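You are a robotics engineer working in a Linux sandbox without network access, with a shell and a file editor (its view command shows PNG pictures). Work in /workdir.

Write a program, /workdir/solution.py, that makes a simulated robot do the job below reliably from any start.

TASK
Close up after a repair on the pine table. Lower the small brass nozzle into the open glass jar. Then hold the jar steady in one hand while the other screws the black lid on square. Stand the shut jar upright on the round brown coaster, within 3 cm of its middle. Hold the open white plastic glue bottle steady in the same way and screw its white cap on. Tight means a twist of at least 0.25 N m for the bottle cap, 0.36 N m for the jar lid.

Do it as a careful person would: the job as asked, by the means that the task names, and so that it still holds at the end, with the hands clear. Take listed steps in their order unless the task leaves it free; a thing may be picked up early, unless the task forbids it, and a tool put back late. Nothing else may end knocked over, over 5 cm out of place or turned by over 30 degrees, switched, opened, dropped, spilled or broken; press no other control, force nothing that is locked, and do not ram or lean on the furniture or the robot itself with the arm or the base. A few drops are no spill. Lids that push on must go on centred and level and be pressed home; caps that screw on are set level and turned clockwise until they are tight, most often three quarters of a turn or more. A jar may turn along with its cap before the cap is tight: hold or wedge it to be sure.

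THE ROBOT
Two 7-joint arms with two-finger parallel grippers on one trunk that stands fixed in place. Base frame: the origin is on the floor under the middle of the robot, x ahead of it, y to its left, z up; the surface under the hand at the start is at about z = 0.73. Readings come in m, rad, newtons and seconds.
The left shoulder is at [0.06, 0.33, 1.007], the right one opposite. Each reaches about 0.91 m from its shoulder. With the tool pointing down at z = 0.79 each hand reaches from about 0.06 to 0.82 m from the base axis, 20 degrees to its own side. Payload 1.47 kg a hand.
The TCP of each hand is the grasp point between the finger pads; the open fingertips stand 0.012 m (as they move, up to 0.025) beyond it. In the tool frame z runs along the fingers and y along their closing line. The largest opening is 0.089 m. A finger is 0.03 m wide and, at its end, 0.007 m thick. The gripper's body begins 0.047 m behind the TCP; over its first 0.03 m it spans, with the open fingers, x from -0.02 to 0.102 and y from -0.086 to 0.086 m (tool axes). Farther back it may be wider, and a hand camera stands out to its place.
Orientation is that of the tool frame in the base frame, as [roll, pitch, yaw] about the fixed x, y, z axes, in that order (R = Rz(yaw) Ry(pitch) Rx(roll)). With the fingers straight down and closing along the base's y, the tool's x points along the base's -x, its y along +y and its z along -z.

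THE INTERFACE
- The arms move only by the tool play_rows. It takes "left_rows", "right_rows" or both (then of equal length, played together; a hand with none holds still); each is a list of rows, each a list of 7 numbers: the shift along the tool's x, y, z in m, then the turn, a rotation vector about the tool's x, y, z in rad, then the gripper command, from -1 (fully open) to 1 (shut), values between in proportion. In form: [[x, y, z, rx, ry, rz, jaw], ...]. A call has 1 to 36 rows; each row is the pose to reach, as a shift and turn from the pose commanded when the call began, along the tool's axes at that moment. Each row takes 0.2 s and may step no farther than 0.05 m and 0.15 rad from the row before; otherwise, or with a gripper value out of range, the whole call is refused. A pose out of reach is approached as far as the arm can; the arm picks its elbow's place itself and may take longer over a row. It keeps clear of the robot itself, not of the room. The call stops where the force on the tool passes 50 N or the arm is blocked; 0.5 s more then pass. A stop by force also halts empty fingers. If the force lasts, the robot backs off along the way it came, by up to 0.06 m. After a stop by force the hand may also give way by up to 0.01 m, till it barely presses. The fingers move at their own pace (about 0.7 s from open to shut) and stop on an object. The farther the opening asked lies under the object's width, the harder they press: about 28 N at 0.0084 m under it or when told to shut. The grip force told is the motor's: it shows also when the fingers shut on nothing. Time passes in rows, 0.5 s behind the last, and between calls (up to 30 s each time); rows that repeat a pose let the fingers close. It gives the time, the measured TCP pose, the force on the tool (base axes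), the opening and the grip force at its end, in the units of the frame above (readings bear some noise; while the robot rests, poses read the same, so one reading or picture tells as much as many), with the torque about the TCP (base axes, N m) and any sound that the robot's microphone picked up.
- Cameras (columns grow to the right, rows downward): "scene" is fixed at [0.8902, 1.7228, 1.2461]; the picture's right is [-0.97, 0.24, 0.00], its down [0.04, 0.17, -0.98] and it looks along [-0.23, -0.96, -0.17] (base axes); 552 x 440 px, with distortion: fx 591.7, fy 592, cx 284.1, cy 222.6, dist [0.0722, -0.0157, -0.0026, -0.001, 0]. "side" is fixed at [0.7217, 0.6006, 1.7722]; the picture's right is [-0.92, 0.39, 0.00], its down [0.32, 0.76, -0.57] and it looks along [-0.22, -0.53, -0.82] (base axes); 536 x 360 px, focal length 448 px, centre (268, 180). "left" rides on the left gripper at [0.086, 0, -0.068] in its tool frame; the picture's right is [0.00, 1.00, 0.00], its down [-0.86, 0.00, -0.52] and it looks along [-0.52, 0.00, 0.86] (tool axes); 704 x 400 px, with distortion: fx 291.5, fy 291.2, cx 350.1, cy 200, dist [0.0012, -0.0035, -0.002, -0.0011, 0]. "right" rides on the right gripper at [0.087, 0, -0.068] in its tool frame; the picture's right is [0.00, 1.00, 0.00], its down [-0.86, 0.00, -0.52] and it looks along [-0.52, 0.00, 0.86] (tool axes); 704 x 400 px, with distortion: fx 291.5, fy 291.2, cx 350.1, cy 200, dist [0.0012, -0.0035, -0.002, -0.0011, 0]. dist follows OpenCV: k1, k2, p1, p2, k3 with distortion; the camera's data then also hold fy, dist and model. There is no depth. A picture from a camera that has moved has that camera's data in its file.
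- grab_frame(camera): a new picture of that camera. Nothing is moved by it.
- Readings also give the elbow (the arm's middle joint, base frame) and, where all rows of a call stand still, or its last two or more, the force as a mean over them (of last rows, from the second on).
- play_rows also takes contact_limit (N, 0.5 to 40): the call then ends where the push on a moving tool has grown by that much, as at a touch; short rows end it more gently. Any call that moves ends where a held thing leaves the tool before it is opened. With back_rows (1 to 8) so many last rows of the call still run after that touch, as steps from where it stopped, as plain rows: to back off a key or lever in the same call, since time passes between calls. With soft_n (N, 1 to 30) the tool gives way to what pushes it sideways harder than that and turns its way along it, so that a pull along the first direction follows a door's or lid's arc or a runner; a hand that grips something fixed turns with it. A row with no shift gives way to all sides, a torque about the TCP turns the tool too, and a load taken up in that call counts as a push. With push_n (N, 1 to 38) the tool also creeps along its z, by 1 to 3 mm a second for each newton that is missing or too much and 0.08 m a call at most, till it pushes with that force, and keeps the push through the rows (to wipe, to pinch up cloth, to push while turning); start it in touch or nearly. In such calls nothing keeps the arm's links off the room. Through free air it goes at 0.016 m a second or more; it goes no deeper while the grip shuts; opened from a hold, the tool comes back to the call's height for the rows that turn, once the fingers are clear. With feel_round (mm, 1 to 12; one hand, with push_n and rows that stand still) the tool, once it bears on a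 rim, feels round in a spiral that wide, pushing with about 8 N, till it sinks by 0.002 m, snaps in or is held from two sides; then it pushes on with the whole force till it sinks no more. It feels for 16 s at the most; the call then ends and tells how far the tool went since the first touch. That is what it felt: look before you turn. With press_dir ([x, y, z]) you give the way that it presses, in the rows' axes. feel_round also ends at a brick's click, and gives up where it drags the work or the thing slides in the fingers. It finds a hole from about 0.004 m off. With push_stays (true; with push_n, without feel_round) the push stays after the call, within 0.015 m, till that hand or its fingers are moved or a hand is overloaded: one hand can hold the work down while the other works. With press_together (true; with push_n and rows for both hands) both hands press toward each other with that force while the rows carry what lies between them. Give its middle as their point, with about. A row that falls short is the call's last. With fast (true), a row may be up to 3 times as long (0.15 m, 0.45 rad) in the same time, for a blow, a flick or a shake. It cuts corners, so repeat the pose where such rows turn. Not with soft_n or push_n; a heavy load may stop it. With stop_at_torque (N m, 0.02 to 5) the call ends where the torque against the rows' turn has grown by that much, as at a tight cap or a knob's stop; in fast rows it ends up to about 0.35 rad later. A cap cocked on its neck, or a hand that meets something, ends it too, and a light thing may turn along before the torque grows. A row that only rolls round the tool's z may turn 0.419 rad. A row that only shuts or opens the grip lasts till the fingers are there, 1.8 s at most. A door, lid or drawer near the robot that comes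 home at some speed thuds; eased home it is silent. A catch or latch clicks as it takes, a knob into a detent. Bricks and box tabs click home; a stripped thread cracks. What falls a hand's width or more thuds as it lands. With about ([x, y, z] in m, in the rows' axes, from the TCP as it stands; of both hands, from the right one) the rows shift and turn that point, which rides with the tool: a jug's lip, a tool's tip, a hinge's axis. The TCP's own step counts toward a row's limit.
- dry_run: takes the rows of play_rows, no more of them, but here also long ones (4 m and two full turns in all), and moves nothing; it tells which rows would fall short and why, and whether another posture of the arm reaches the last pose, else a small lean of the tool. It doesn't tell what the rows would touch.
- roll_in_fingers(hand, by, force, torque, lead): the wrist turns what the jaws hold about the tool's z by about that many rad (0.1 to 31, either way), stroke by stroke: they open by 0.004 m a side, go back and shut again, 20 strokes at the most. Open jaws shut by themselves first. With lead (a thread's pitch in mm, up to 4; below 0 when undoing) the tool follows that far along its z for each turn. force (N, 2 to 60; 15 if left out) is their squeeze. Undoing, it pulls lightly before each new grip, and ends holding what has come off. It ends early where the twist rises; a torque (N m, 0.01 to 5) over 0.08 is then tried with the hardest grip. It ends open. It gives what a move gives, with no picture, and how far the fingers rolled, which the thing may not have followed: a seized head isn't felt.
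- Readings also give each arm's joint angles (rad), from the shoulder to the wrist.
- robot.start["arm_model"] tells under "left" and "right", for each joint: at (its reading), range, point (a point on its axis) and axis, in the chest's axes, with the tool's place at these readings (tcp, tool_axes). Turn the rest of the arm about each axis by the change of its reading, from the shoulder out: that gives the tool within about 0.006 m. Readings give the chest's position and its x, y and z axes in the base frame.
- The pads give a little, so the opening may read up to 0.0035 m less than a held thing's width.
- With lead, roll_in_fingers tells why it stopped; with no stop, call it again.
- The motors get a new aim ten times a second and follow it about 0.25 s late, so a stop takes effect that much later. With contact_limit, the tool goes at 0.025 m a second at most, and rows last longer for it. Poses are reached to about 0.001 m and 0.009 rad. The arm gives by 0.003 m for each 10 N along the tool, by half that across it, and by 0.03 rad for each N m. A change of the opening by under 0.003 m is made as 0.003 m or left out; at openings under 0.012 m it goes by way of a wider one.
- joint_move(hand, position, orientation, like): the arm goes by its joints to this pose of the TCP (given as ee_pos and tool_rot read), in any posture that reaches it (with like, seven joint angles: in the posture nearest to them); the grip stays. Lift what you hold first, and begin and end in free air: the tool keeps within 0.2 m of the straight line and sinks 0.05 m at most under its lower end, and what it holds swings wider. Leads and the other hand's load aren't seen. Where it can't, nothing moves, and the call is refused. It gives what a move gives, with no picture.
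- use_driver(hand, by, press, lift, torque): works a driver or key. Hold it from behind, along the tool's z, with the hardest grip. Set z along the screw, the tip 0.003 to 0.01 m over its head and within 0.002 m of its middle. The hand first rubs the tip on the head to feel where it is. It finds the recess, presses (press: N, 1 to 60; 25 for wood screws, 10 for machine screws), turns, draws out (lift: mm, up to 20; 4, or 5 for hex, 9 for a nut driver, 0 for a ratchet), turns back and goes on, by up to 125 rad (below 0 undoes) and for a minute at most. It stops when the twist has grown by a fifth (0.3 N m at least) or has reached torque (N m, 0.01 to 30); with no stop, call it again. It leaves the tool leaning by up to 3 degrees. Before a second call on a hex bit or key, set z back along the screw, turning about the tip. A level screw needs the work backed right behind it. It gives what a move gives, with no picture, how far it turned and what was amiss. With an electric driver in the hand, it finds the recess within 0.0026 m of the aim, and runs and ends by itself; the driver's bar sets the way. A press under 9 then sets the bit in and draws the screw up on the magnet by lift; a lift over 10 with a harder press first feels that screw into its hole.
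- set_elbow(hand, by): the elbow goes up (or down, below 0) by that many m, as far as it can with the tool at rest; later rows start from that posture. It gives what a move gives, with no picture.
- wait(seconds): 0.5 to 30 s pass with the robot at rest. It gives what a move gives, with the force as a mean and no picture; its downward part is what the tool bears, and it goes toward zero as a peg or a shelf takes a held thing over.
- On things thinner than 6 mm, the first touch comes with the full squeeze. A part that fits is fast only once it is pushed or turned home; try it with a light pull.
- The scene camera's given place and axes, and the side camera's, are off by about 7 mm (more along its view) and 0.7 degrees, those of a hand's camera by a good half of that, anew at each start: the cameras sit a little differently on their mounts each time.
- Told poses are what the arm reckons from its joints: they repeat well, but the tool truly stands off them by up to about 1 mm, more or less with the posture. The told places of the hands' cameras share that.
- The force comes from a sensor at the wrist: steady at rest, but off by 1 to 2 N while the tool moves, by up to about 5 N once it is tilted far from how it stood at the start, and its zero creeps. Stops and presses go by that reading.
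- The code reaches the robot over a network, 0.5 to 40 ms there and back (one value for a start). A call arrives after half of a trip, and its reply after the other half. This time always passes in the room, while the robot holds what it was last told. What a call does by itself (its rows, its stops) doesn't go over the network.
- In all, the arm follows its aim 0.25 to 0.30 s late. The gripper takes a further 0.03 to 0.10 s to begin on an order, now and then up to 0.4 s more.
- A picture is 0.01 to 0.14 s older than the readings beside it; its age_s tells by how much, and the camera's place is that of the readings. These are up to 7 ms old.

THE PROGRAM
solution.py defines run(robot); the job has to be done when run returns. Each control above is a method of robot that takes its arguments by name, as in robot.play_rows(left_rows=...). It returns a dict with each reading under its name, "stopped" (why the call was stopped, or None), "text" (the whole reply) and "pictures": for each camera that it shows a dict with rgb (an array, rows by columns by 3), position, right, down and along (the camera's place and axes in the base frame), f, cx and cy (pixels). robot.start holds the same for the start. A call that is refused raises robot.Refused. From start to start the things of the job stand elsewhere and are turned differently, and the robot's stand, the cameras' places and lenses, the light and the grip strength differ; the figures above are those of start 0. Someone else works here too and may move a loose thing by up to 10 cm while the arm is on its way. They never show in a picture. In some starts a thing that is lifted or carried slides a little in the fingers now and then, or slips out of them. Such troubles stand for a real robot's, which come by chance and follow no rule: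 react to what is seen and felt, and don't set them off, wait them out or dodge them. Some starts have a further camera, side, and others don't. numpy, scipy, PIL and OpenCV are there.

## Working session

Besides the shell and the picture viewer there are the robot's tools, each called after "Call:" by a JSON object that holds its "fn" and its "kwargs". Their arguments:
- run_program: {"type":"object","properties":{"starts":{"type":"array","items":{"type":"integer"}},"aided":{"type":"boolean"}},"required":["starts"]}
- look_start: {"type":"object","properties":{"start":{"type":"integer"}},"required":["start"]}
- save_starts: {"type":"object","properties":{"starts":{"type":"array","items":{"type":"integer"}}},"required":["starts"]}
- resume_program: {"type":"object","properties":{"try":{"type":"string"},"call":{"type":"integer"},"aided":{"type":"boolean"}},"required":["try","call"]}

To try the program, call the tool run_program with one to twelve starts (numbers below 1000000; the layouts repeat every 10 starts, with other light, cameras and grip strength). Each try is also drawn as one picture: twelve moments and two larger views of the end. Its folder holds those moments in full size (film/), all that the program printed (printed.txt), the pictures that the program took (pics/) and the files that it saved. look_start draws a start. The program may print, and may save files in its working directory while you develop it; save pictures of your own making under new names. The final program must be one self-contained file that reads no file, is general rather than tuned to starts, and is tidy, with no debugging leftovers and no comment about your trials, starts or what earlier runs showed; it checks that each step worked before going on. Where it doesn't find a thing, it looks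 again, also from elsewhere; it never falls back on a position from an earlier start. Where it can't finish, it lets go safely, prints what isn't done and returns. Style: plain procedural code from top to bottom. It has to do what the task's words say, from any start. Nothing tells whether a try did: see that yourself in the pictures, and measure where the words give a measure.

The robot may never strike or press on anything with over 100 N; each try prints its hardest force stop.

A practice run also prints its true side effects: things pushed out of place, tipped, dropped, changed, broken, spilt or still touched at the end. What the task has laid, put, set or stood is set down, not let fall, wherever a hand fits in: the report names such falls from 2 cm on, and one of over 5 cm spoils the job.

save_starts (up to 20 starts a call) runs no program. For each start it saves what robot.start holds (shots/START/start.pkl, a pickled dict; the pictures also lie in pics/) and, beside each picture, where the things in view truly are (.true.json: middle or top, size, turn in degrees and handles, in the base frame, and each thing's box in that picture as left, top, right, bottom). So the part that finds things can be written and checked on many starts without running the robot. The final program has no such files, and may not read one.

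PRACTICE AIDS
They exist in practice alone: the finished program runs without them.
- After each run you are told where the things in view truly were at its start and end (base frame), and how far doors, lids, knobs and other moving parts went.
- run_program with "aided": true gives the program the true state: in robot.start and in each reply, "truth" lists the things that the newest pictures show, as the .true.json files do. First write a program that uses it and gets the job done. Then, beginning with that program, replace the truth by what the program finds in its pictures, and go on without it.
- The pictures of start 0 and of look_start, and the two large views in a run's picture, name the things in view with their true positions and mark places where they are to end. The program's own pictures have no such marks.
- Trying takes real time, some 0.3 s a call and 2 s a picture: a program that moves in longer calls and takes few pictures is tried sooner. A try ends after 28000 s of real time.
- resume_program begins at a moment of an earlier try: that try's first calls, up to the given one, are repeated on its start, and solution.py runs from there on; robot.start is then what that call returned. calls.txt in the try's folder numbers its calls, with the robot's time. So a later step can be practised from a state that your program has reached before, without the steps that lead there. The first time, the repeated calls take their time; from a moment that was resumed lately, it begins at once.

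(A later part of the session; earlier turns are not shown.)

```bash
cd /workdir; cat src/6_handle.py
```

```text
# ---------------------------------------------------------------- taking and placing

FROM_ABOVE = [(0, 0.05), (0, 0.09)]
FROM_BESIDE = [(0, 0.04), (0.04, 0.05)]
SIDE_LEAN = math.radians(-85)


def wide(name):
    """The opening with which the fingers go round a thing."""
    return min(FULL_OPENING, WIDTHS[name] + 0.022)


def pinch(name, foot, frame, height=None):
    """Where the TCP goes to take a small thing; a leaning finger takes it with its lower corner."""
    slope = frame[2, 0]
    tip = foot + ((height or PINCH_HEIGHTS[name]) + 0.004 * abs(slope)) * UP + 0.012 * np.clip(4 * slope, -1, 1) * frame[:, 0]
    return tip - fingertip(WIDTHS[name]) * frame[:, 2]


def clasp(foot, height, frame):
    """Where the TCP goes to take a vessel from the side."""
    return foot + height * UP - 0.008 * frame[:, 2]


def load_of(thing, place, frame):
    """A thing as balls in the frame of the tool that takes it from this pose."""
    balls, bottom = [], 0.0
    for radius, top in thing.shape:
        size = min(radius, (top - bottom) / 2, 0.012)
        for height in np.linspace(bottom + size, top - size, math.ceil((top - bottom) / 0.022)):
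            for heading in HEADINGS[::3]:
                centre = thing.foot + turn_z(heading) @ (radius - size, 0, height)
                balls.append([*(centre - place) @ frame, size, LOAD])
        bottom = top
    return np.array(balls)


def hands_for(place):
    return HANDS if place[1] > 0.08 else HANDS[::-1]


def free_spots(cell, near, busy=NO_PARTNER):
    """A few places on the bare table with room for a hand, as (foot, cost); busy is an arm to stay away from."""
    x, y = np.meshgrid(np.arange(0.28, 0.62, 0.02), np.arange(-0.44, 0.45, 0.02))
    spots = np.stack([x.ravel(), y.ravel(), np.full(x.size, TABLE)], 1)
    room = np.minimum(footing(cell, spots) + 0.06, ball_gaps(spots + 0.1 * UP, 0, busy[0][0], busy[1]))
    for middle, axes, half in cell.room.boxes:
        room = np.minimum(room, outside(np.abs((spots + 0.1 * UP - middle) @ axes) - half))
    for thing in cell.things.values():
        room = np.minimum(room, np.linalg.norm(spots - thing.foot, axis=1) - thing.shape[0][0])
    costs = 5 * np.linalg.norm((spots - near)[:, :2], axis=1) + 60 * np.maximum(0, 0.13 - room)
    chosen = []
    for k in np.argsort(costs):
        if len(chosen) < 4 and all(math.dist(spots[k], foot) > 0.05 for foot, _ in chosen):
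            chosen.append((spots[k], costs[k]))
    return chosen


def come_down(cell, name, option):
    """Goes in along the approach and looks at each stop; False where things are not where the plan had them."""
    planned = {key: thing.foot for key, thing in cell.things.items()}
    stops = option.stops
    for k in (2,) if cell.held[option.hand] in ("lid", "cap") else (2, 1):
        if k == 1 and touch_down(cell, option.hand, option.stops[k], option.frame) > 0.004:
            raise Setback(f"the {option.hand} hand met something on its way down to the {name}")
        look_at(cell, option.hand, name)
        if any(math.dist(cell.things[key].foot, foot) > 0.007 for key, foot in planned.items()):
            slide(cell, option.hand, option.stops[-1], option.frame)
            return False
        option.stops = stops + cell.things[name].foot - planned[name]
    return True


def reach(cell, name, planner, *arguments):
    """Brings a hand to the last stop before a thing, planning anew while that is found elsewhere.

    Returns the option that was taken, or None where the planner has none.
    """
    for _ in range(5):
        options = planner(cell, name, *arguments)
        if not options:
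            return None
        option = travel(cell, options)
        if not cell.held[option.hand]:
            set_grip(cell, option.hand, wide(name))
        if come_down(cell, name, option):
            slide_to(cell, option.hand, option.stops[1], option.frame, contact_limit=8)
            settle(cell, option.hand, option.stops[1], option.frame)
            return option
    raise Setback(f"the {name} was found somewhere else at every look")


def grasp(cell, name, option):
    if touch_down(cell, option.hand, option.stops[0], option.frame) > 0.003:
        raise Setback(f"the {option.hand} hand met something on its way round the {name}")
    settle(cell, option.hand, option.stops[0], option.frame)
    squeeze(cell, option.hand, name)


def squeeze(cell, hand, name):
    width = set_grip(cell, hand, 0.0)
    if not -0.0045 < width - WIDTHS[name] < (0.012 if name == "nozzle" else 0.004):
        raise Setback(f"the {hand} hand shut to {width:.3f} m, which is not the {name}'s width")


def take(cell, name, option):
    grasp(cell, name, option)
    cell.held[option.hand] = name
    cell.loads[option.hand] = load_of(cell.things.pop(name), option.stops[0], option.frame)
    slide_to(cell, option.hand, option.stops[1], option.frame)


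def let_go(cell, hand, opening):
    cell.held[hand], cell.loads[hand] = None, NO_LOAD
    return set_grip(cell, hand, opening)


def back_out(cell, option):
    for stop in option.stops[1:]:
        slide_to(cell, option.hand, stop, option.frame)


def carry_options(cell, hand, name, grips, goals, righting=np.eye(3), onto=None):
    """A way to take a thing and stand it at one of the goals (foot, cost), as an option with its route and its put.

    The grips (place, frame) differ only by a turn about the upright; righting turns the thing on its way.
    """
    thing, rest = cell.things[name], without(cell, name)
    approach = FROM_BESIDE if name in VESSELS else FROM_ABOVE
    picks = postures(cell, hand, [(*grip, 0) for grip in grips], approach, tries=50 * len(grips) + 100,
                     opening=wide(name), target=name)
    if not picks:
        return []
    place, frame = grips[0]
    load = load_of(thing, place, frame)
    offset = (place - thing.foot - thing.middle * UP) @ frame
    frames = [turn_z(heading) @ righting @ frame for heading in HEADINGS]
    poses = [(foot + SHAPES[name][-1][1] / 2 * UP + frame @ offset, frame, cost) for foot, cost in goals for frame in frames]
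    puts = postures(rest, hand, poses, [approach[0], (0, 0.07)], picks[0].joints[0], tries=2000,
                    opening=WIDTHS[name] + 0.012, load=load, target=onto or name)
    pairs = [(pick.cost + put.cost + 2 * swing(pick.joints[1], put.joints[1]), pick, put) for pick in picks for put in puts]
    for _, pick, put in sorted(pairs, key=lambda pair: pair[0])[:12]:
        pick.route = carry_route(rest, hand, pick.joints[1], put.joints[1], load, WIDTHS[name], 10)
        if pick.route:
            pick.put, pick.goal = put, goals[put.index // len(frames)][0]
            return [pick]
    return []


def shifting_options(cell, name, goals, onto=None):
    """A way to carry a standing thing to one of the goals, with as square a grip as there is room for."""
    foot = cell.things[name].foot
    for hand in hands_for(goals[0][0] if onto else foot):
        park(cell, OTHER[hand])
        for lean in np.radians((-85, -65, -45) if name in VESSELS else (0, -20, 20, -35, 35, -50)):
            frames = [tool_frame(heading, lean) for heading in HEADINGS]
            grips = [(clasp(foot, VESSELS[name].holds[0], frame) if name in VESSELS else pinch(name, foot, frame), frame)
                     for frame in frames]
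            options = carry_options(cell, hand, name, grips, goals, onto=onto)
            if options:
                return options
    return []


def carry(cell, name, planner, *arguments):
    """Takes a thing and sets it down as the planner says; False where it has no way."""
    thing = cell.things[name]
    pick = reach(cell, name, planner, *arguments)
    if pick is None:
        return False
    take(cell, name, pick)
    pass_through(cell, pick.hand, pick.route)
    set_down(cell, name, pick.put)
    cell.things[name], thing.foot = thing, pick.goal
    back_out(cell, pick.put)
    return True


def set_down(cell, name, put):
    settle(cell, put.hand, put.stops[1], put.frame)
    if not -0.011 < touch_down(cell, put.hand, put.stops[0], put.frame, 0.013) < 0.02:
        raise Setback(f"the {name} did not touch down where it should")
    let_go(cell, put.hand, cell.now[put.hand + "_opening"] + 0.012)


def shift(cell, name, goals, onto=None):
    if not carry(cell, name, shifting_options, goals, onto):
        raise Setback(f"no way was found to carry the {name}")


def put_aside(cell, hand):
    """Sets what the hand holds down on the nearest free spot."""
    if clearance(cell, hand, joints_of(cell, hand))[0] < 0:
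        lift_clear(cell, hand)
    name, load, (here, tool) = cell.held[hand], cell.loads[hand], pose_of(cell, hand)
    balls = load[:, :3] @ tool.T
    sole = np.append(balls[:, :2].mean(0), (balls[:, 2] - load[:, 3]).min())
    poses = [(foot - turn_z(heading) @ sole, turn_z(heading) @ tool, cost)
             for foot, cost in free_spots(cell, here) for heading in HEADINGS]
    set_down(cell, name, travel(cell, postures(cell, hand, poses, [(0, 0.05)], target=name)))
```

```bash
cd /workdir; cat src/7_task.py src/8_run.py
```

```text
# ---------------------------------------------------------------- the nozzle

NOZZLE_DEPTH = 0.006  # with the nozzle between them, only the fingers' thin ends fit into the jar's mouth


def pick_options(cell, name, hand, like, **scene):
    """Ways to take a small thing from straight above."""
    foot = cell.things[name].foot
    poses = [(pinch(name, foot, tool_frame(heading)), tool_frame(heading), 0) for heading in HEADINGS]
    return postures(cell, hand, poses, FROM_ABOVE, like, opening=wide(name), target=name, **scene)


def mouth_options(cell, name, hand, like=None):
    """Ways to put shut fingers down into the jar."""
    tips = cell.things[name].foot + (VESSELS[name].rim - NOZZLE_DEPTH) * UP
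    poses = [(tips + fingertip(WIDTHS["nozzle"]) * UP, tool_frame(heading), 0) for heading in HEADINGS]
    approach = [(0, NOZZLE_DEPTH + PINCH_HEIGHTS["nozzle"] + 0.02), (0, 0.035)]
    return postures(cell, hand, poses, approach, like, opening=0.025, target=name)


def nozzle_options(cell, name):
    for hand in hands_for((cell.things[name].foot + cell.things["jar"].foot) / 2):
        park(cell, OTHER[hand])
        mouths = mouth_options(without(cell, name), "jar", hand)
        picks = mouths and pick_options(cell, name, hand, mouths[0].joints[-1])
        if picks:
            return picks
    return []


def righting_options(cell, name):
    """A way to take the lying nozzle with the hand leaning over its tip, and to stand it up by leaning the other way."""
    thing = cell.things[name]
    goals = free_spots(without(cell, name), thing.foot)
    heading = math.atan2(thing.axis[1], thing.axis[0])
    righting = Rotation.align_vectors(UP, thing.axis)[0].as_matrix()
    for hand in hands_for(thing.foot):
        park(cell, OTHER[hand])
        for turn, lean in ((0, -60), (180, 42), (0, -54), (0, -66), (180, 36)):
            frame = tool_frame(heading + math.radians(turn), math.radians(lean))
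            options = carry_options(cell, hand, name, [(pinch(name, thing.foot, frame, 0.002), frame)], goals, righting)
            if options:
                return options
    return []


def lower_nozzle(cell):
    if cell.things["nozzle"].axis[2] < 0.5:
        if not carry(cell, "nozzle", righting_options):
            raise Setback("no way was found to stand the nozzle up")
        nozzle = cell.things["nozzle"]
        nozzle.axis, nozzle.shape, nozzle.middle = UP, SHAPES["nozzle"], 0.021
    pick = reach(cell, "nozzle", nozzle_options)
    if pick is None:
        shift(cell, "nozzle", free_spots(without(cell, "nozzle"), cell.things["jar"].foot))
        pick = reach(cell, "nozzle", nozzle_options)
    if pick is None:
        raise Setback("the nozzle cannot be taken from above")
    take(cell, "nozzle", pick)
    mouth = reach(cell, "jar", mouth_options, pick.hand)
    if mouth is None:
        raise Setback("the jar's mouth cannot be reached")
    if touch_down(cell, pick.hand, mouth.stops[0], mouth.frame) > NOZZLE_DEPTH + 0.004:
        raise Setback("the nozzle did not go into the jar's mouth")
    for extra in (0.005, 0.009):
        let_go(cell, pick.hand, cell.now[pick.hand + "_opening"] + extra)
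        if set_grip(cell, pick.hand, 0.0) < 0.003:
            break
    else:
        raise Setback("the nozzle did not leave the fingers")
    back_out(cell, mouth)
    cell.loose.remove("nozzle")


# ---------------------------------------------------------------- screwing

LONGEST_STROKE = 2.1


def turn_options(cell, name, hand, like, **scene):
    """Ways to screw a closure onto a vessel from above, each with the longest clockwise stroke that is clear."""
    arm, vessel = cell.arms[hand], VESSELS[name]
    seat = cell.things[name].foot + vessel.seat * UP
    poses = [(pinch(vessel.closure, seat, tool_frame(heading)), tool_frame(heading), 0) for heading in HEADINGS]
    scene.update(opening=WIDTHS[vessel.closure] + 0.01, target=name)
    options = postures(cell, hand, poses, [(0, 0.015), (0, 0.06)], like, **scene)[:40]
    if not options:
        return []
    joints, places, frames = (np.array(column) for column in zip(*((o.joints[0], o.stops[0], o.frame) for o in options)))
    track, good = follow(arm, joints, places, turn_z(-LONGEST_STROKE) @ frames)
    flat = track.reshape(-1, 7)
    clear = (clearance(cell, hand, flat, **scene) > WORK_GAP + 0.002) & (strain(arm, flat) < 1.6)
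    strokes = LONGEST_STROKE * np.cumprod(good & clear.reshape(good.shape), axis=1).mean(1)
    for option, stroke in zip(options, strokes):
        option.stroke, option.cost = stroke, option.cost + 5 / max(stroke, 0.1)
    return sorted((option for option in options if option.stroke > 0.5), key=lambda option: option.cost)


def hold_options(cell, name):
    """Ways to hold a vessel from the side that leave the other hand room to fetch the closure and to screw it on."""
    vessel, foot = VESSELS[name], cell.things[name].foot
    for hand in HANDS:
        park(cell, hand)
    frames = [tool_frame(heading, SIDE_LEAN) for heading in HEADINGS]
    poses = [(clasp(foot, height, frame), frame, 0) for height in vessel.holds for frame in frames]
    holds = [hold for hand in HANDS for hold in postures(cell, hand, poses, FROM_BESIDE, tries=1500,
                                                         opening=wide(name), target=name)]
    options = []
    for hold in sorted(holds, key=lambda hold: hold.cost)[:30]:
        other, partner = OTHER[hold.hand], robot_balls(cell, hold.hand, hold.joints[0], WIDTHS[name])
        turns = turn_options(without(cell, vessel.closure), name, other, None, partner=partner)
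        if not turns:
            continue
        hold.turn, hold.partner, hold.cost = turns[0], partner, hold.cost + turns[0].cost
        if vessel.closure in cell.things:
            picks = pick_options(cell, vessel.closure, other, hold.turn.joints[-1], partner=partner)
            if not picks:
                continue
            hold.cost += picks[0].cost
        options.append(hold)
        if len(options) == 4:
            break
    best = min(options, key=lambda hold: hold.cost, default=None)
    return sorted((hold for hold in options if hold.hand == best.hand), key=lambda hold: hold.cost)


def make_room(cell, name):
    """Puts a vessel's closure where it is in neither hand's way, or else stands the vessel somewhere more open."""
    closure = VESSELS[name].closure
    rest = without(cell, closure)
    holds = hold_options(rest, name) if closure in cell.things else []
    if holds:
        side = (0, 0.1 if holds[0].hand == "right" else -0.1, 0)
        shift(cell, closure, free_spots(rest, cell.things[name].foot + side, holds[0].partner))
    else:
        shift(cell, name, free_spots(without(cell, name), np.array([0.42, 0.0, TABLE])))


def set_on(cell, name, turn):
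    """Lowers the closure over the neck, feeling for it where it lands on the rim."""
    hand, vessel = turn.hand, VESSELS[name]
    above = touch_down(cell, hand, turn.stops[0], turn.frame, 0.004)
    if above > 0.004:
        play(cell, hand, np.zeros((3, 6)), push_n=6, feel_round=5)
        above = pose_of(cell, hand)[0][2] - turn.stops[0][2]
    if above > 0.006:
        raise Setback(f"the {vessel.closure} stayed {above:.3f} m above its seat")
    turn.stops[:, :2] = pose_of(cell, hand)[0][:2]


def regrip(cell, closure, turn):
    """Opens, goes back to the start of the stroke and grips again; returns the twist read with open fingers."""
    let_go(cell, turn.hand, WIDTHS[closure] + 0.01)
    here, tool = pose_of(cell, turn.hand)
    angle = Rotation.from_matrix(tool.T @ turn.frame).as_rotvec()
    count = math.ceil(max(np.linalg.norm(angle) / 0.14, 1))
    change = np.concatenate([(turn.stops[0] - here) @ tool, angle])
    if play(cell, turn.hand, np.arange(1, count + 1)[:, None] / count * change)["stopped"]:
        raise Setback(f"the {turn.hand} hand was stopped as it turned back")
    settle(cell, turn.hand, turn.stops[0], turn.frame)
    zero = cell.now[turn.hand + "_ft_torque"][2]
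    squeeze(cell, turn.hand, closure)
    return zero


def screw(cell, name, turn):
    """Turns the closure clockwise stroke by stroke, and in small steps once it resists, until it is tight."""
    hand, vessel = turn.hand, VESSELS[name]
    total, done, careful = 0.0, turn.stroke, 0
    while total < 16:
        if done > turn.stroke - 0.08:
            zero, done = regrip(cell, vessel.closure, turn), 0.0
        angle = 0.05 if careful else turn.stroke - done
        rows = [(0, 0, 0, 0, 0, part * angle) for part in np.linspace(0, 1, math.ceil(angle / 0.12) + 1)[1:]]
        reply = play(cell, hand, rows + rows[-1:]) if careful else play(cell, hand, rows, push_n=4, stop_at_torque=0.14)
        turned = Rotation.from_matrix(turn.frame.T @ pose_of(cell, hand)[1]).as_rotvec()[2] - done
        total, twist = total + turned, reply[hand + "_ft_torque"][2] - zero
        done = done + turned if reply["stopped"] or turned > angle - 0.1 else turn.stroke
        careful = 4 if reply["stopped"] or twist > 0.12 else max(0, careful - 1)
        if twist > vessel.twist:
            return total
    raise Setback(f"the {vessel.closure} did not get tight")


def close_up(cell, name):
    closure = VESSELS[name].closure
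    for _ in range(3):
        hold = reach(cell, name, hold_options)
        if hold:
            break
        make_room(cell, name)
    else:
        raise Setback(f"no way was found to hold the {name} and screw")
    grasp(cell, name, hold)
    hand, like = OTHER[hold.hand], hold.turn.joints[-1]
    if closure in cell.things:
        pick = reach(cell, closure, pick_options, hand, like)
        if pick is None:
            raise Setback(f"the {closure} cannot be taken from above")
        take(cell, closure, pick)
    turn = reach(cell, name, turn_options, hand, like)
    if turn is None:
        raise Setback(f"the {name}'s neck cannot be reached")
    if cell.held[hand]:
        set_on(cell, name, turn)
        cell.loose.remove(closure)
        cell.things[name].shape = SHAPES["shut " + name]
    screw(cell, name, turn)
    let_go(cell, hand, WIDTHS[closure] + 0.01)
    back_out(cell, turn)
    park(cell, hand)
    let_go(cell, hold.hand, wide(name))
    back_out(cell, hold)


# ---------------------------------------------------------------- the coaster

def stand_on_coaster(cell):
    middle = cell.things["coaster"].foot + 0.008 * UP
    goals = [(middle, 0)] + [(middle + turn_z(heading) @ (0.012, 0, 0), 1.5) for heading in HEADINGS[::4]]
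    shift(cell, "jar", goals, "coaster")


# ---------------------------------------------------------------- the job

def let_go_safely(cell):
    """Sets down what is carried, opens the fingers and lifts both hands, the higher one first."""
    for hand in sorted(HANDS, key=lambda hand: -cell.now[hand + "_ee_pos"][2]):
        try:
            if cell.held[hand]:
                put_aside(cell, hand)
        except Setback as setback:
            print(f"Setback: {setback}.")
            if cell.held[hand]:
                here, tool = pose_of(cell, hand)
                cell.held[hand] = None
                touch_down(cell, hand, on_table(here, 0.02), tool)
        if cell.now[hand + "_gripper_force"] > 10:
            let_go(cell, hand, min(FULL_OPENING, cell.now[hand + "_opening"] + 0.012))
        lift_clear(cell, hand)


def run(robot):
    cell = SimpleNamespace(robot=robot, now=dict(robot.start), random=np.random.default_rng(1), things={},
                           arms={hand: make_arm(robot.start, hand) for hand in HANDS},
                           grips=dict.fromkeys(HANDS, FULL_OPENING), loads=dict.fromkeys(HANDS, NO_LOAD),
                           held=dict.fromkeys(HANDS), parked=dict.fromkeys(HANDS),
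                           loose=["jar", "bottle", "lid", "cap", "nozzle", "coaster"])
    steps = [("lower the nozzle into the jar", lower_nozzle), ("screw the lid on the jar", close_up, "jar"),
             ("stand the jar on the coaster", stand_on_coaster), ("screw the cap on the bottle", close_up, "bottle")]
    find_room(cell)
    setbacks, stale = 0, True
    while steps and setbacks < 8:
        try:
            if stale:
                survey(cell)
            words, step, *arguments = steps[0]
            step(cell, *arguments)
            print(f"Done: {words}.")
            steps, stale = steps[1:], False
        except Setback as setback:
            print(f"Setback: {setback}.")
            setbacks, stale = setbacks + 1, True
            let_go_safely(cell)
    for hand in HANDS:
        park(cell, hand)
    for words, *_ in steps:
        print(f"Not done: {words}.")
```

```bash
cd /workdir; cat dev/aid.py dev/roommodel.py dev/log.py dev/common.py dev/sheet.py
```

```text
import pickle, time, traceback
NAMES={'spray nozzle':'nozzle','jar of fittings':'jar','coaster':'coaster','wood glue bottle':'bottle','bottle cap':'cap','jar lid':'lid'}
SHOTS=[]; TRUTH={}
def tr(r):
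    t={NAMES[t['name']]:t for t in r['truth'] if t['name'] in NAMES}; TRUTH.update(t); return t
def snap(cell,cam,tag):
    r=cell.robot.grab_frame(camera=cam); tr(r)
    SHOTS.append(dict(tag=tag,cam=cam,pic=r['pictures'][cam],truth=dict(TRUTH),seen=list(tr(r)),held=dict(cell.held),state={k:v for k,v in cell.now.items() if k not in('pictures','truth','arm_model','text')}))
    return r
def set_truth(cell,n):
    t=TRUTH[n]; th=cell.things.setdefault(n,SimpleNamespace(shape=SHAPES[n],axis=UP,middle=SHAPES[n][-1][1]/2))
    th.foot=on_table(t['centre'])
    if n=='nozzle' and t['tilt']>45:
        a=math.radians(t['yaw']); print('lying nozzle',t)
        th.axis=np.array([math.cos(a)*.98,math.sin(a)*.98,-.2]); th.shape=SHAPES['lying nozzle']; th.middle=0.0075
def find_room(cell):
    cell.eyes={h:make_eye(cell,h) for h in HANDS}; tr(cell.robot.start)
    lap=[t for t in cell.robot.start['truth'] if t['name']=='laptop']
    LAP={0:(.705,-.037),1:(.655,-.037),2:(.655,-.037),3:(.605,-.087),4:(.655,-.037),5:(.605,-.037),6:(.655,-.037),7:(.705,-.037),8:(.655,-.037),9:(.705,-.087)}
    CO=[(.877,-.316),(.684,-.351),(.774,-.378),(.642,-.435),(.820,-.385),(.691,-.341),(.753,-.354),(.875,-.418),(.824,-.292),(.873,-.451)]
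    l=np.array(LAP[int(np.argmin(np.linalg.norm(np.array(CO)-TRUTH['coaster']['centre'][:2],axis=1)))])
    cell.room=make_room_model(l+(-.055,.02),0,l,0)
    for n in TRUTH: set_truth(cell,n)
def survey(cell):
    mid,ax,_=cell.room.table
    for hand,spot in (('left',(-.18,.2,0)),('right',(.15,-.27,0)),('right',(-.18,-.2,0))):
        set_grip(cell,hand,FULL_OPENING) if cell.grips[hand]<0.08 else 0
        o=view_options(cell,hand,mid+ax@spot,0.42)
        if not o: park(cell,OTHER[hand]); o=view_options(cell,hand,mid+ax@spot,0.42)
        travel(cell,o); snap(cell,hand,'survey')
    for n in cell.loose: set_truth(cell,n)
    for hand in HANDS:
        if cell.eyes[hand].error is None:
            park(cell,OTHER[hand]); h0=math.atan2(-pose_of(cell,hand)[1][1,0],-pose_of(cell,hand)[1][0,0])
            for k in range(3):
                travel(cell,view_options(cell,hand,cell.things['jar'].foot+0.083*UP,0.21,(0.0,),h0+np.array([-.2,0,.2])+k*2.1)); snap(cell,hand,'calib'); set_truth(cell,'jar')
            cell.eyes[hand].error=0
def look_at(cell,hand,name):
    snap(cell,hand,name)
    for n in cell.things:
        old=cell.things[n].foot; set_truth(cell,n)
        if math.dist(old,cell.things[n].foot)>0.004: print('   moved',n,old,cell.things[n].foot)
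def make_room_model(table_xy,table_turn,laptop_xy,laptop_turn):
    T,L=turn_z(table_turn),turn_z(laptop_turn); t,l=on_table(table_xy),on_table(laptop_xy); I=np.eye(3)
    laptop=(l,L,np.array([.13,.185,.019]))
    return SimpleNamespace(table=(t,T,np.array([.365,.45,0])),laptop=laptop,boxes=[(t+T@(0,-.45-.014-.5,0),T,np.array([2,.5,2])),(t+T@(.3+.5,0,0),T,np.array([.5,2,2])),laptop,
      (l+L@(.157,0,.135),L@Rotation.from_rotvec([0,0.23,0]).as_matrix(),np.array([.008,.185,.135])),
      (t+T@(.405,.43,0),T,np.array([.2,.25,.45])),
      (np.array([-0.04,0,0.64]),I,np.array([.2,.45,.1])),(np.array([-0.11,0,1.2]),I,np.array([.035,.035,.6]))])

def _wrap():
    import functools
    g=globals(); depth=[0]
    def wrap(name):
        f=g[name]
        def w(cell,*a,**k):
            tag=' '.join(str(x) if isinstance(x,str) else getattr(x,'__name__','') for x in a).strip()
            t=time.process_time(); depth[0]+=1
            try:
                r=f(cell,*a,**k)
                return r
            except Setback as e:
                r='!!'; raise
            finally:
                depth[0]-=1; h=next((x for x in a if isinstance(x,str) and x in HANDS),None) or next((x.hand for x in a if hasattr(x,'hand')),None); n=cell.now
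                x=locals().get('r'); x=round(float(x),4) if isinstance(x,(float,np.floating)) else x if isinstance(x,(str,bool)) else len(x) if isinstance(x,list) else ''
                more=f" p={n[h+'_ee_pos']} F={n[h+'_contact_force']} Tz={n[h+'_ft_torque'][2]} o={n[h+'_opening']} {(n['stopped'] or '')[:70]}" if h else ''
                print(f"[{n['time']:.0f}] {' '*depth[0]}{name} {tag} -> {x} cpu {time.process_time()-t:.1f}{more}")
        w.__name__=name; g[name]=w
    for n in 'survey reach grasp take set_down set_on regrip screw back_out touch_down squeeze let_go hold_options shifting_options righting_options put_aside'.split(): wrap(n)
    p=g['play']
    def play(cell,hand,steps,**o):
        q0=joints_of(cell,hand); r=p(cell,hand,steps,**o); last=np.array(steps[-1],float)
        if abs(last[5])>0.04 or 'push_n' in o:
            print(f"[{r['time']:.0f}]      turn {last[5]:.2f} {o} z={r[hand+'_ee_pos'][2]} yaw={r[hand+'_tool_rot'][2]} F={r[hand+'_contact_force']} Tz={r[hand+'_ft_torque'][2]} dq={np.round(joints_of(cell,hand)-q0,2)} {(r['stopped'] or '')[:80]}")
        odd={k:v for k,v in r.items() if 'heard' in k or 'reach' in k or 'short' in k or 'felt' in k or 'feel' in k}
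        if odd: print('      ',odd)
        if 'feel_round' in o: print(r['text'][-400:])
        return r
    g['play']=play
    pt=g['pass_through']
    def pass_through(cell,hand,route):
        for q in route:
            q0=joints_of(cell,hand); t=cell.now['time']
            try: pt(cell,hand,[q])
            except Setback:
                print('   JM FAIL',hand,'from',q0.round(3).tolist(),'to',q.round(3).tolist(),'got',cell.now[hand+'_joint angles'],'other',cell.now[OTHER[hand]+'_joint angles'],'gap',clearance(cell,hand,between(q0,q)).min().round(3),cell.now['text'][-200:]); raise
            off=np.abs(joints_of(cell,hand)-q).max(); dt=cell.now['time']-t
            print(f"[{cell.now['time']:.0f}]        jm {hand} move {np.abs(q-q0).max():.2f} off {off:.2f} dt {dt:.1f} p={cell.now[hand+'_ee_pos']}",*( ['from',q0.round(3).tolist(),'to',q.round(3).tolist(),'got',cell.now[hand+'_joint angles']] if off>0.1 else []))
    g['pass_through']=pass_through
    run0=g['run']
    def run(robot):
        try: run0(robot)
        finally: pickle.dump(SHOTS,open('shots.pkl','wb')); print({n:(t['centre'],t['yaw'],t['tilt']) for n,t in TRUTH.items()})
    g['run']=run
_wrap()
import pickle, json, glob, numpy as np, cv2
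NAMES={'spray nozzle':'nozzle','jar of fittings':'jar','coaster':'coaster','wood glue bottle':'bottle','bottle cap':'cap','jar lid':'lid','laptop':'laptop'}
def load(i):
    return pickle.load(open(f'/workdir/shots/{i}/start.pkl','rb'))
def truth(i):
    T={}
    for f in glob.glob(f'/workdir/shots/{i}/pics/*.true.json'):
        for t in json.load(open(f))['things']:
            if 'key' in t['name'] or 'bar' in t['name']: continue
            T[NAMES.get(t['name'],t['name'])]=t
    return T
from scipy.spatial.transform import Rotation as Rot
def project(pic,P):
    P=np.asarray(P,float); d=P-np.asarray(pic['position'])
    z=d@np.asarray(pic['along']); x=d@np.asarray(pic['right'])/z; y=d@np.asarray(pic['down'])/z
    k=pic.get('dist',np.zeros(5)); r2=x*x+y*y; g=1+k[0]*r2+k[1]*r2*r2
    xd=x*g+2*k[2]*x*y+k[3]*(r2+2*x*x); yd=y*g+k[2]*(r2+2*y*y)+2*k[3]*x*y
    return np.stack([pic['f']*xd+pic['cx'],pic.get('fy',pic['f'])*yd+pic['cy']],-1),z
def fk(m,q,chest=np.array([0,0,1.007])):
    R=np.eye(3);t=chest.copy();P=[];A=[]
    for i in range(7):
        a=np.array(m['axis'][i]);a=a/np.linalg.norm(a);p=np.array(m['point'][i])
        P.append(R@p+t);A.append(R@a)
        Ri=Rot.from_rotvec(a*(q[i]-m['at'][i])).as_matrix()
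        t=t+R@(p-Ri@p);R=R@Ri
    return np.array(P),np.array(A),R@np.array(m['tcp'])+t,R@np.array(m['tool_axes']).T
def ortho(pic,z=0.73,x0=0.1,x1=1.1,y0=-0.6,y1=0.5,res=0.002):
    X,Y=np.meshgrid(np.arange(x1,x0,-res),np.arange(y1,y0,-res),indexing='ij')
    uv,d=project(pic,np.stack([X,Y,np.full_like(X,z)],-1))
    uv[d<0.02]=-10
    return cv2.remap(pic['rgb'],uv[...,0].astype('f4'),uv[...,1].astype('f4'),cv2.INTER_LINEAR)
def profile(pic,c,hw,h,res,grid=0.01,u=None,z0=0.72):
    c=np.array([c[0],c[1],0.]); d=c-pic['position']; d[2]=0; d/=np.linalg.norm(d)
    if u is None: u=np.array([d[1],-d[0],0])
    Z,U=np.meshgrid(np.arange(z0+h,z0,-res),np.arange(-hw,hw,res),indexing='ij')
    uv,_=project(pic,c+Z[...,None]*[0,0,1]+U[...,None]*u)
    im=cv2.remap(pic['rgb'],uv[...,0].astype('f4'),uv[...,1].astype('f4'),cv2.INTER_CUBIC)[:,:,::-1]
    im=((im/255.)**0.7*255).astype('u1').copy()
    for z in np.arange(0.73,z0+h,grid): y=round((z0+h-z)/res); cv2.line(im,(0,y),(25,y),(0,255,0),1); cv2.line(im,(im.shape[1]-25,y),(im.shape[1],y),(0,255,0),1); cv2.putText(im,f'{(z-.73)*1000:.0f}',(0,y),0,.35,(0,0,255))
    for x in np.arange(-hw,hw,grid): X=round((x+hw)/res); cv2.line(im,(X,0),(X,12),(0,255,0),1); cv2.putText(im,f'{x*1000:.0f}',(X,22),0,.3,(0,0,255))
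    return im
def backproject(pic,uv,z):
    d=np.array(pic['along'])+(uv[0]-pic['cx'])/pic['f']*np.array(pic['right'])+(uv[1]-pic['cy'])/pic['f']*np.array(pic['down'])
    return pic['position']+d*(z-pic['position'][2])/d[2]
import sys,pickle,cv2,numpy as np
run,idx=sys.argv[1],sys.argv[2]; cols=int(sys.argv[3]) if len(sys.argv)>3 else 3; sc=float(sys.argv[4]) if len(sys.argv)>4 else 0.75
sh=pickle.load(open(f'/workdir/runs/{run}/shots.pkl','rb'))
idx=range(len(sh)) if idx=='all' else [int(v) for v in idx.split(',')]
t=[]
for i in idx:
    im=sh[i]['pic']['rgb'][:,:,::-1]; c=np.zeros((400,704,3),'u1'); h,w=im.shape[:2]; c[:min(h,400),:min(w,704)]=im[:400,:704]
    c=cv2.resize(c,None,fx=sc,fy=sc,interpolation=cv2.INTER_AREA); cv2.putText(c,f"{i} {sh[i]['cam'][0]} {sh[i]['tag']}",(4,16),0,.55,(0,255,255),1); t.append(c)
while len(t)%cols: t.append(t[0]*0)
cv2.imwrite('/workdir/dev/a.png',np.vstack([np.hstack(t[k:k+cols]) for k in range(0,len(t),cols)]))
```

```bash
cd /workdir; cut -c1-420 runs/011_start1/printed.txt | head -120
```

```text
[2]        jm left move 0.49 off 0.02 dt 1.6 p=[0.4387, 0.2169, 1.0476]
[7]        jm right move 1.77 off 0.02 dt 2.8 p=[0.7184, -0.3056, 1.0478]
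[10]        jm right move 1.69 off 0.03 dt 2.9 p=[0.4509, -0.2355, 1.0474]
[11]        jm right move 0.46 off 0.06 dt 1.8 p=[0.3015, -0.1612, 0.9486]
[13]        jm right move 0.97 off 0.05 dt 2.0 p=[0.38, -0.3802, 1.0402]
[16]        jm left move 0.64 off 0.00 dt 2.5 p=[0.3883, -0.047, 0.9257]
[20]        jm left move 2.03 off 0.02 dt 4.1 p=[0.4228, -0.0369, 0.9254]
[23]        jm left move 2.09 off 0.15 dt 3.3 p=[0.3952, -0.0114, 0.9258] from [0.932, 0.194, -0.152, 1.927, 0.035, 1.023, 0.571] to [1.295, 0.084, -0.512, 2.077, 0.049, 0.991, 2.659] got [1.15, 0.077, -0.363, 2.08, 0.031, 0.99, 2.67]
[26]        jm left move 1.02 off 0.08 dt 2.3 p=[0.2996, 0.4499, 1.0402]
[28]        jm right move 0.96 off 0.00 dt 2.1 p=[0.4132, -0.0121, 0.9238]
[31]        jm right move 1.76 off 0.07 dt 3.0 p=[0.3812, -0.0228, 0.9244]
[36]        jm right move 3.71 off 0.03 dt 5.1 p=[0.4137, -0.0525, 0.9242]
[36] survey  ->  cpu 2.8
[39]        jm right move 0.64 off 0.01 dt 3.4 p=[0.3357, -0.2543, 0.9174]
[46]  touch_down right -> 0.0008 cpu 0.0 p=[0.3362, -0.2544, 0.8278] F=[0.2, -0.5, -0.1] Tz=0.0 o=0.0364 
[49] reach nozzle nozzle_options ->  cpu 1.8
[53]   touch_down right -> 0.0 cpu 0.0 p=[0.3366, -0.2536, 0.777] F=[-0.2, -0.3, 0.4] Tz=0.0 o=0.0364 
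[57]   squeeze right nozzle ->  cpu 0.0 p=[0.3362, -0.2545, 0.7772] F=[0.1, -0.5, -0.2] Tz=0.0 o=0.0157 
[57]  grasp nozzle ->  cpu 0.0 p=[0.3362, -0.2545, 0.7772] F=[0.1, -0.5, -0.2] Tz=0.0 o=0.0157 
[58] take nozzle -> !! cpu 0.0 p=[0.3361, -0.2542, 0.8266] F=[0.3, -0.3, 0.1] Tz=0.0 o=0.0 stopped in row 2 (right hand): the held thing left the tool; the comma
Setback: the nozzle slipped out of the right hand.
[59] let_go right -> 0.0121 cpu 0.0 p=[0.3361, -0.2542, 0.8266] F=[0.4, -0.3, 0.1] Tz=0.0 o=0.0121 
[66]        jm left move 0.80 off 0.08 dt 2.7 p=[0.3871, 0.1639, 1.048]
[71]        jm right move 1.45 off 0.02 dt 2.5 p=[0.7134, -0.2865, 1.0475]
[74]        jm right move 1.66 off 0.03 dt 2.9 p=[0.4016, -0.1848, 1.0473]
lying nozzle {'name': 'spray nozzle', 'centre': [0.381, -0.265, 0.739], 'size': [0.021, 0.024, 0.042], 'yaw': 79.0, 'tilt': 101, 'foot_top_z': [0.719, 0.758]}
[74] survey  ->  cpu 0.6
[75]        jm left move 0.50 off 0.03 dt 1.7 p=[0.2997, 0.451, 1.0396]
[83]        jm right move 0.59 off 0.03 dt 7.8 p=[0.2999, -0.3103, 1.0397]
[83]  righting_options nozzle -> 0 cpu 12.5
[83] reach nozzle righting_options ->  cpu 12.5
Setback: no way was found to stand the nozzle up.
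[90]        jm left move 0.46 off 0.04 dt 7.2 p=[0.3867, 0.1631, 1.0472]
[93]        jm right move 1.50 off 0.05 dt 2.9 p=[0.5968, -0.1185, 1.0369]
[96]        jm right move 0.71 off 0.01 dt 2.4 p=[0.7125, -0.2858, 1.0474]
[98]        jm right move 1.63 off 0.01 dt 2.8 p=[0.4016, -0.184, 1.0474]
lying nozzle {'name': 'spray nozzle', 'centre': [0.381, -0.265, 0.739], 'size': [0.021, 0.024, 0.042], 'yaw': 79.0, 'tilt': 101, 'foot_top_z': [0.719, 0.758]}
[98] survey  ->  cpu 0.8
[100]        jm left move 0.49 off 0.01 dt 1.7 p=[0.2995, 0.4511, 1.0398]
[108]        jm right move 0.59 off 0.03 dt 8.4 p=[0.3008, -0.3102, 1.0398]
[108]  righting_options nozzle -> 1 cpu 8.7
[112]        jm left move 0.82 off 0.01 dt 4.0 p=[0.4831, 0.1169, 1.0266]
[114]        jm left move 0.82 off 0.04 dt 1.7 p=[0.3818, -0.257, 0.9009]
lying nozzle {'name': 'spray nozzle', 'centre': [0.381, -0.265, 0.739], 'size': [0.021, 0.024, 0.042], 'yaw': 79.0, 'tilt': 101, 'foot_top_z': [0.719, 0.758]}
[122]  touch_down left -> -0.0001 cpu 0.0 p=[0.3826, -0.2573, 0.8112] F=[0.0, 0.5, 0.4] Tz=0.02 o=0.036 
lying nozzle {'name': 'spray nozzle', 'centre': [0.381, -0.265, 0.739], 'size': [0.021, 0.024, 0.042], 'yaw': 79.0, 'tilt': 101, 'foot_top_z': [0.719, 0.758]}
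[123] reach nozzle righting_options ->  cpu 8.8
[127]   touch_down left -> 0.0016 cpu 0.0 p=[0.3826, -0.2578, 0.7629] F=[-0.2, 1.2, 3.1] Tz=0.0 o=0.0367 
[131]   squeeze left nozzle ->  cpu 0.0 p=[0.3825, -0.258, 0.7606] F=[-0.4, 1.6, 4.8] Tz=0.01 o=0.0137 
[131]  grasp nozzle ->  cpu 0.0 p=[0.3825, -0.258, 0.7606] F=[-0.4, 1.6, 4.8] Tz=0.01 o=0.0137 
[132] take nozzle ->  cpu 0.0 p=[0.3826, -0.2566, 0.8089] F=[0.2, 0.7, 0.0] Tz=0.0 o=0.0137 
[134]        jm left move 0.53 off 0.01 dt 1.4 p=[0.3829, -0.2608, 0.8135]
[135]        jm left move 0.45 off 0.02 dt 1.4 p=[0.3797, -0.2629, 0.8151]
[136]        jm left move 0.45 off 0.01 dt 1.3 p=[0.3724, -0.2601, 0.8157]
[138]        jm left move 0.60 off 0.01 dt 1.4 p=[0.3699, -0.251, 0.8139]
[139]        jm left move 0.65 off 0.02 dt 1.6 p=[0.3709, -0.2437, 0.8105]
[141]        jm left move 0.47 off 0.03 dt 1.3 p=[0.3712, -0.2393, 0.8076]
[142]        jm left move 0.24 off 0.01 dt 1.0 p=[0.3715, -0.2368, 0.8043]
[149]  touch_down left -> 0.0083 cpu 0.0 p=[0.3716, -0.2365, 0.7622] F=[0.5, 0.4, 1.1] Tz=-0.03 o=0.0128 stopped in row 3 (left hand): the force on the tool changed by as much
[150]  let_go left -> 0.0248 cpu 0.0 p=[0.3716, -0.2365, 0.7622] F=[0.3, 0.4, 0.3] Tz=-0.05 o=0.0248 
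[150] set_down nozzle ->  cpu 0.0 p=[0.3716, -0.2365, 0.7622] F=[0.3, 0.4, 0.3] Tz=-0.05 o=0.0248 
[152] back_out  ->  cpu 0.0 p=[0.3708, -0.2359, 0.8735] F=[0.2, 0.6, 0.2] Tz=-0.05 o=0.0248 
[154]        jm left move 0.55 off 0.08 dt 2.0 p=[0.5057, -0.128, 1.0873]
[156]        jm left move 0.97 off 0.01 dt 1.8 p=[0.556, 0.2283, 1.059]
[158]        jm left move 0.97 off 0.02 dt 2.0 p=[0.2993, 0.4498, 1.0399]
[162]        jm right move 0.52 off 0.01 dt 4.0 p=[0.3795, -0.2608, 0.9183]
lying nozzle {'name': 'spray nozzle', 'centre': [0.368, -0.265, 0.739], 'size': [0.021, 0.024, 0.042], 'yaw': -147.0, 'tilt': 101, 'foot_top_z': [0.724, 0.753]}
   moved nozzle [ 0.38 -0.26  0.73] [ 0.368 -0.265  0.73 ]
[167]        jm right move 0.05 off 0.01 dt 2.8 p=[0.3682, -0.2652, 0.9175]
lying nozzle {'name': 'spray nozzle', 'centre': [0.368, -0.265, 0.739], 'size': [0.021, 0.024, 0.042], 'yaw': -147.0, 'tilt': 101, 'foot_top_z': [0.724, 0.753]}
[174]  touch_down right -> 0.0 cpu 0.0 p=[0.3674, -0.264, 0.827] F=[-0.1, -0.5, 0.2] Tz=0.0 o=0.0364 
lying nozzle {'name': 'spray nozzle', 'centre': [0.368, -0.265, 0.739], 'size': [0.021, 0.024, 0.042], 'yaw': -147.0, 'tilt': 101, 'foot_top_z': [0.724, 0.753]}
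[177] reach nozzle nozzle_options ->  cpu 4.5
[181]   touch_down right -> 0.0001 cpu 0.0 p=[0.3682, -0.2654, 0.7771] F=[0.1, -1.0, 0.2] Tz=-0.01 o=0.0364 
[186]   squeeze right nozzle -> !! cpu 0.0 p=[0.3677, -0.2643, 0.777] F=[-0.2, -0.4, -0.4] Tz=0.0 o=0.0 
[186]  grasp nozzle -> !! cpu 0.0 p=[0.3677, -0.2643, 0.777] F=[-0.2, -0.4, -0.4] Tz=0.0 o=0.0 
[186] take nozzle -> !! cpu 0.0 p=[0.3677, -0.2643, 0.777] F=[-0.2, -0.4, -0.4] Tz=0.0 o=0.0 
Setback: the right hand shut to 0.000 m, which is not the nozzle's width.
[187] let_go right -> 0.0121 cpu 0.0 p=[0.3677, -0.2643, 0.777] F=[0.0, -0.4, -0.4] Tz=0.0 o=0.0121 
[197]        jm left move 0.63 off 0.00 dt 1.6 p=[0.3813, 0.1822, 1.0471]
[202]        jm right move 1.82 off 0.01 dt 3.0 p=[0.7131, -0.2857, 1.0475]
[205]        jm right move 1.71 off 0.01 dt 2.9 p=[0.4018, -0.1844, 1.0475]
lying nozzle {'name': 'spray nozzle', 'centre': [0.356, -0.263, 0.739], 'size': [0.021, 0.024, 0.042], 'yaw': -143.0, 'tilt': 101, 'foot_top_z': [0.724, 0.753]}
[205] survey  ->  cpu 0.6
[207]        jm left move 0.63 off 0.01 dt 2.5 p=[0.2999, 0.4498, 1.0405]
[209]        jm right move 0.48 off 0.02 dt 2.0 p=[0.3664, -0.2861, 1.0722]
[212]        jm right move 1.68 off 0.04 dt 2.6 p=[0.3004, -0.38, 1.0398]
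[212]  righting_options nozzle -> 0 cpu 1.2
[212] reach nozzle righting_options ->  cpu 1.2
Setback: no way was found to stand the nozzle up.
[214]        jm left move 0.63 off 0.01 dt 2.0 p=[0.3821, 0.1811, 1.048]
[217]        jm right move 2.03 off 0.05 dt 3.2 p=[0.587, -0.206, 1.0313]
[218]        jm right move 0.61 off 0.06 dt 1.4 p=[0.7185, -0.268, 1.0475]
[221]        jm right move 1.41 off 0.08 dt 2.7 p=[0.439, -0.1851, 1.0473]
lying nozzle {'name': 'spray nozzle', 'centre': [0.356, -0.263, 0.739], 'size': [0.021, 0.024, 0.042], 'yaw': -143.0, 'tilt': 101, 'foot_top_z': [0.724, 0.753]}
[221] survey  ->  cpu 0.7
[223]        jm left move 0.63 off 0.02 dt 1.8 p=[0.3001, 0.4499, 1.04]
[225]        jm right move 1.04 off 0.04 dt 2.4 p=[0.2998, -0.3802, 1.0402]
[225]  righting_options nozzle -> 0 cpu 1.1
[225] reach nozzle righting_options ->  cpu 1.1
Setback: no way was found to stand the nozzle up.
[228]        jm left move 0.63 off 0.01 dt 2.8 p=[0.3816, 0.1819, 1.0474]
   JM FAIL right from [-1.803, -1.492, 0.653, 2.388, 0.763, 2.073, 2.616] to [-1.702, -1.333, 0.691, 1.693, 0.67, 2.055, 1.827] got [-1.147, -0.833, 0.897, 1.756, 0.209, 1.766, 2.339] other [0.274, -0.836, 0.246, 2.66, -0.08, 0.82, 0.529] gap 0.035 ngles: [-1.147, -0.833, 0.897, 1.756, 0.209, 1.766, 2.339]
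right_elbow: [0.0171, -0.136, 1.2279]
chest position: [-0.0001, -0.0, 1.0071]
chest axes: [[1.0, 0.0, 0.0], [0.0, 1.0, 0.0], [0.0, 0.0, 1.0]]
[230] survey  -> !! cpu 0.5
Setback: the right arm came into another posture than planned.
[231]        jm left move 0.00 off 0.00 dt 1.0 p=[0.3816, 0.182, 1.0475]
[234]        jm right move 2.30 off 0.06 dt 3.5 p=[0.7187, -0.2677, 1.047]
[237]        jm right move 1.39 off 0.08 dt 2.6 p=[0.4385, -0.1847, 1.0471]
lying nozzle {'name': 'spray nozzle', 'centre': [0.356, -0.263, 0.739], 'size': [0.021, 0.024, 0.042], 'yaw': -143.0, 'tilt': 101, 'foot_top_z': [0.724, 0.753]}
[237] survey  ->  cpu 0.6
[239]        jm left move 0.63 off 0.02 dt 1.8 p=[0.2992, 0.4504, 1.0401]
[241]        jm right move 1.00 off 0.05 dt 2.6 p=[0.2995, -0.3801, 1.0401]
[241]  righting_options nozzle -> 0 cpu 1.2
[241] reach nozzle righting_options ->  cpu 1.2
Setback: no way was found to stand the nozzle up.
[243]        jm left move 0.63 off 0.01 dt 2.0 p=[0.3808, 0.182, 1.047]
[245]        jm right move 0.80 off 0.05 dt 1.9 p=[0.3838, -0.3491, 1.0307]
```

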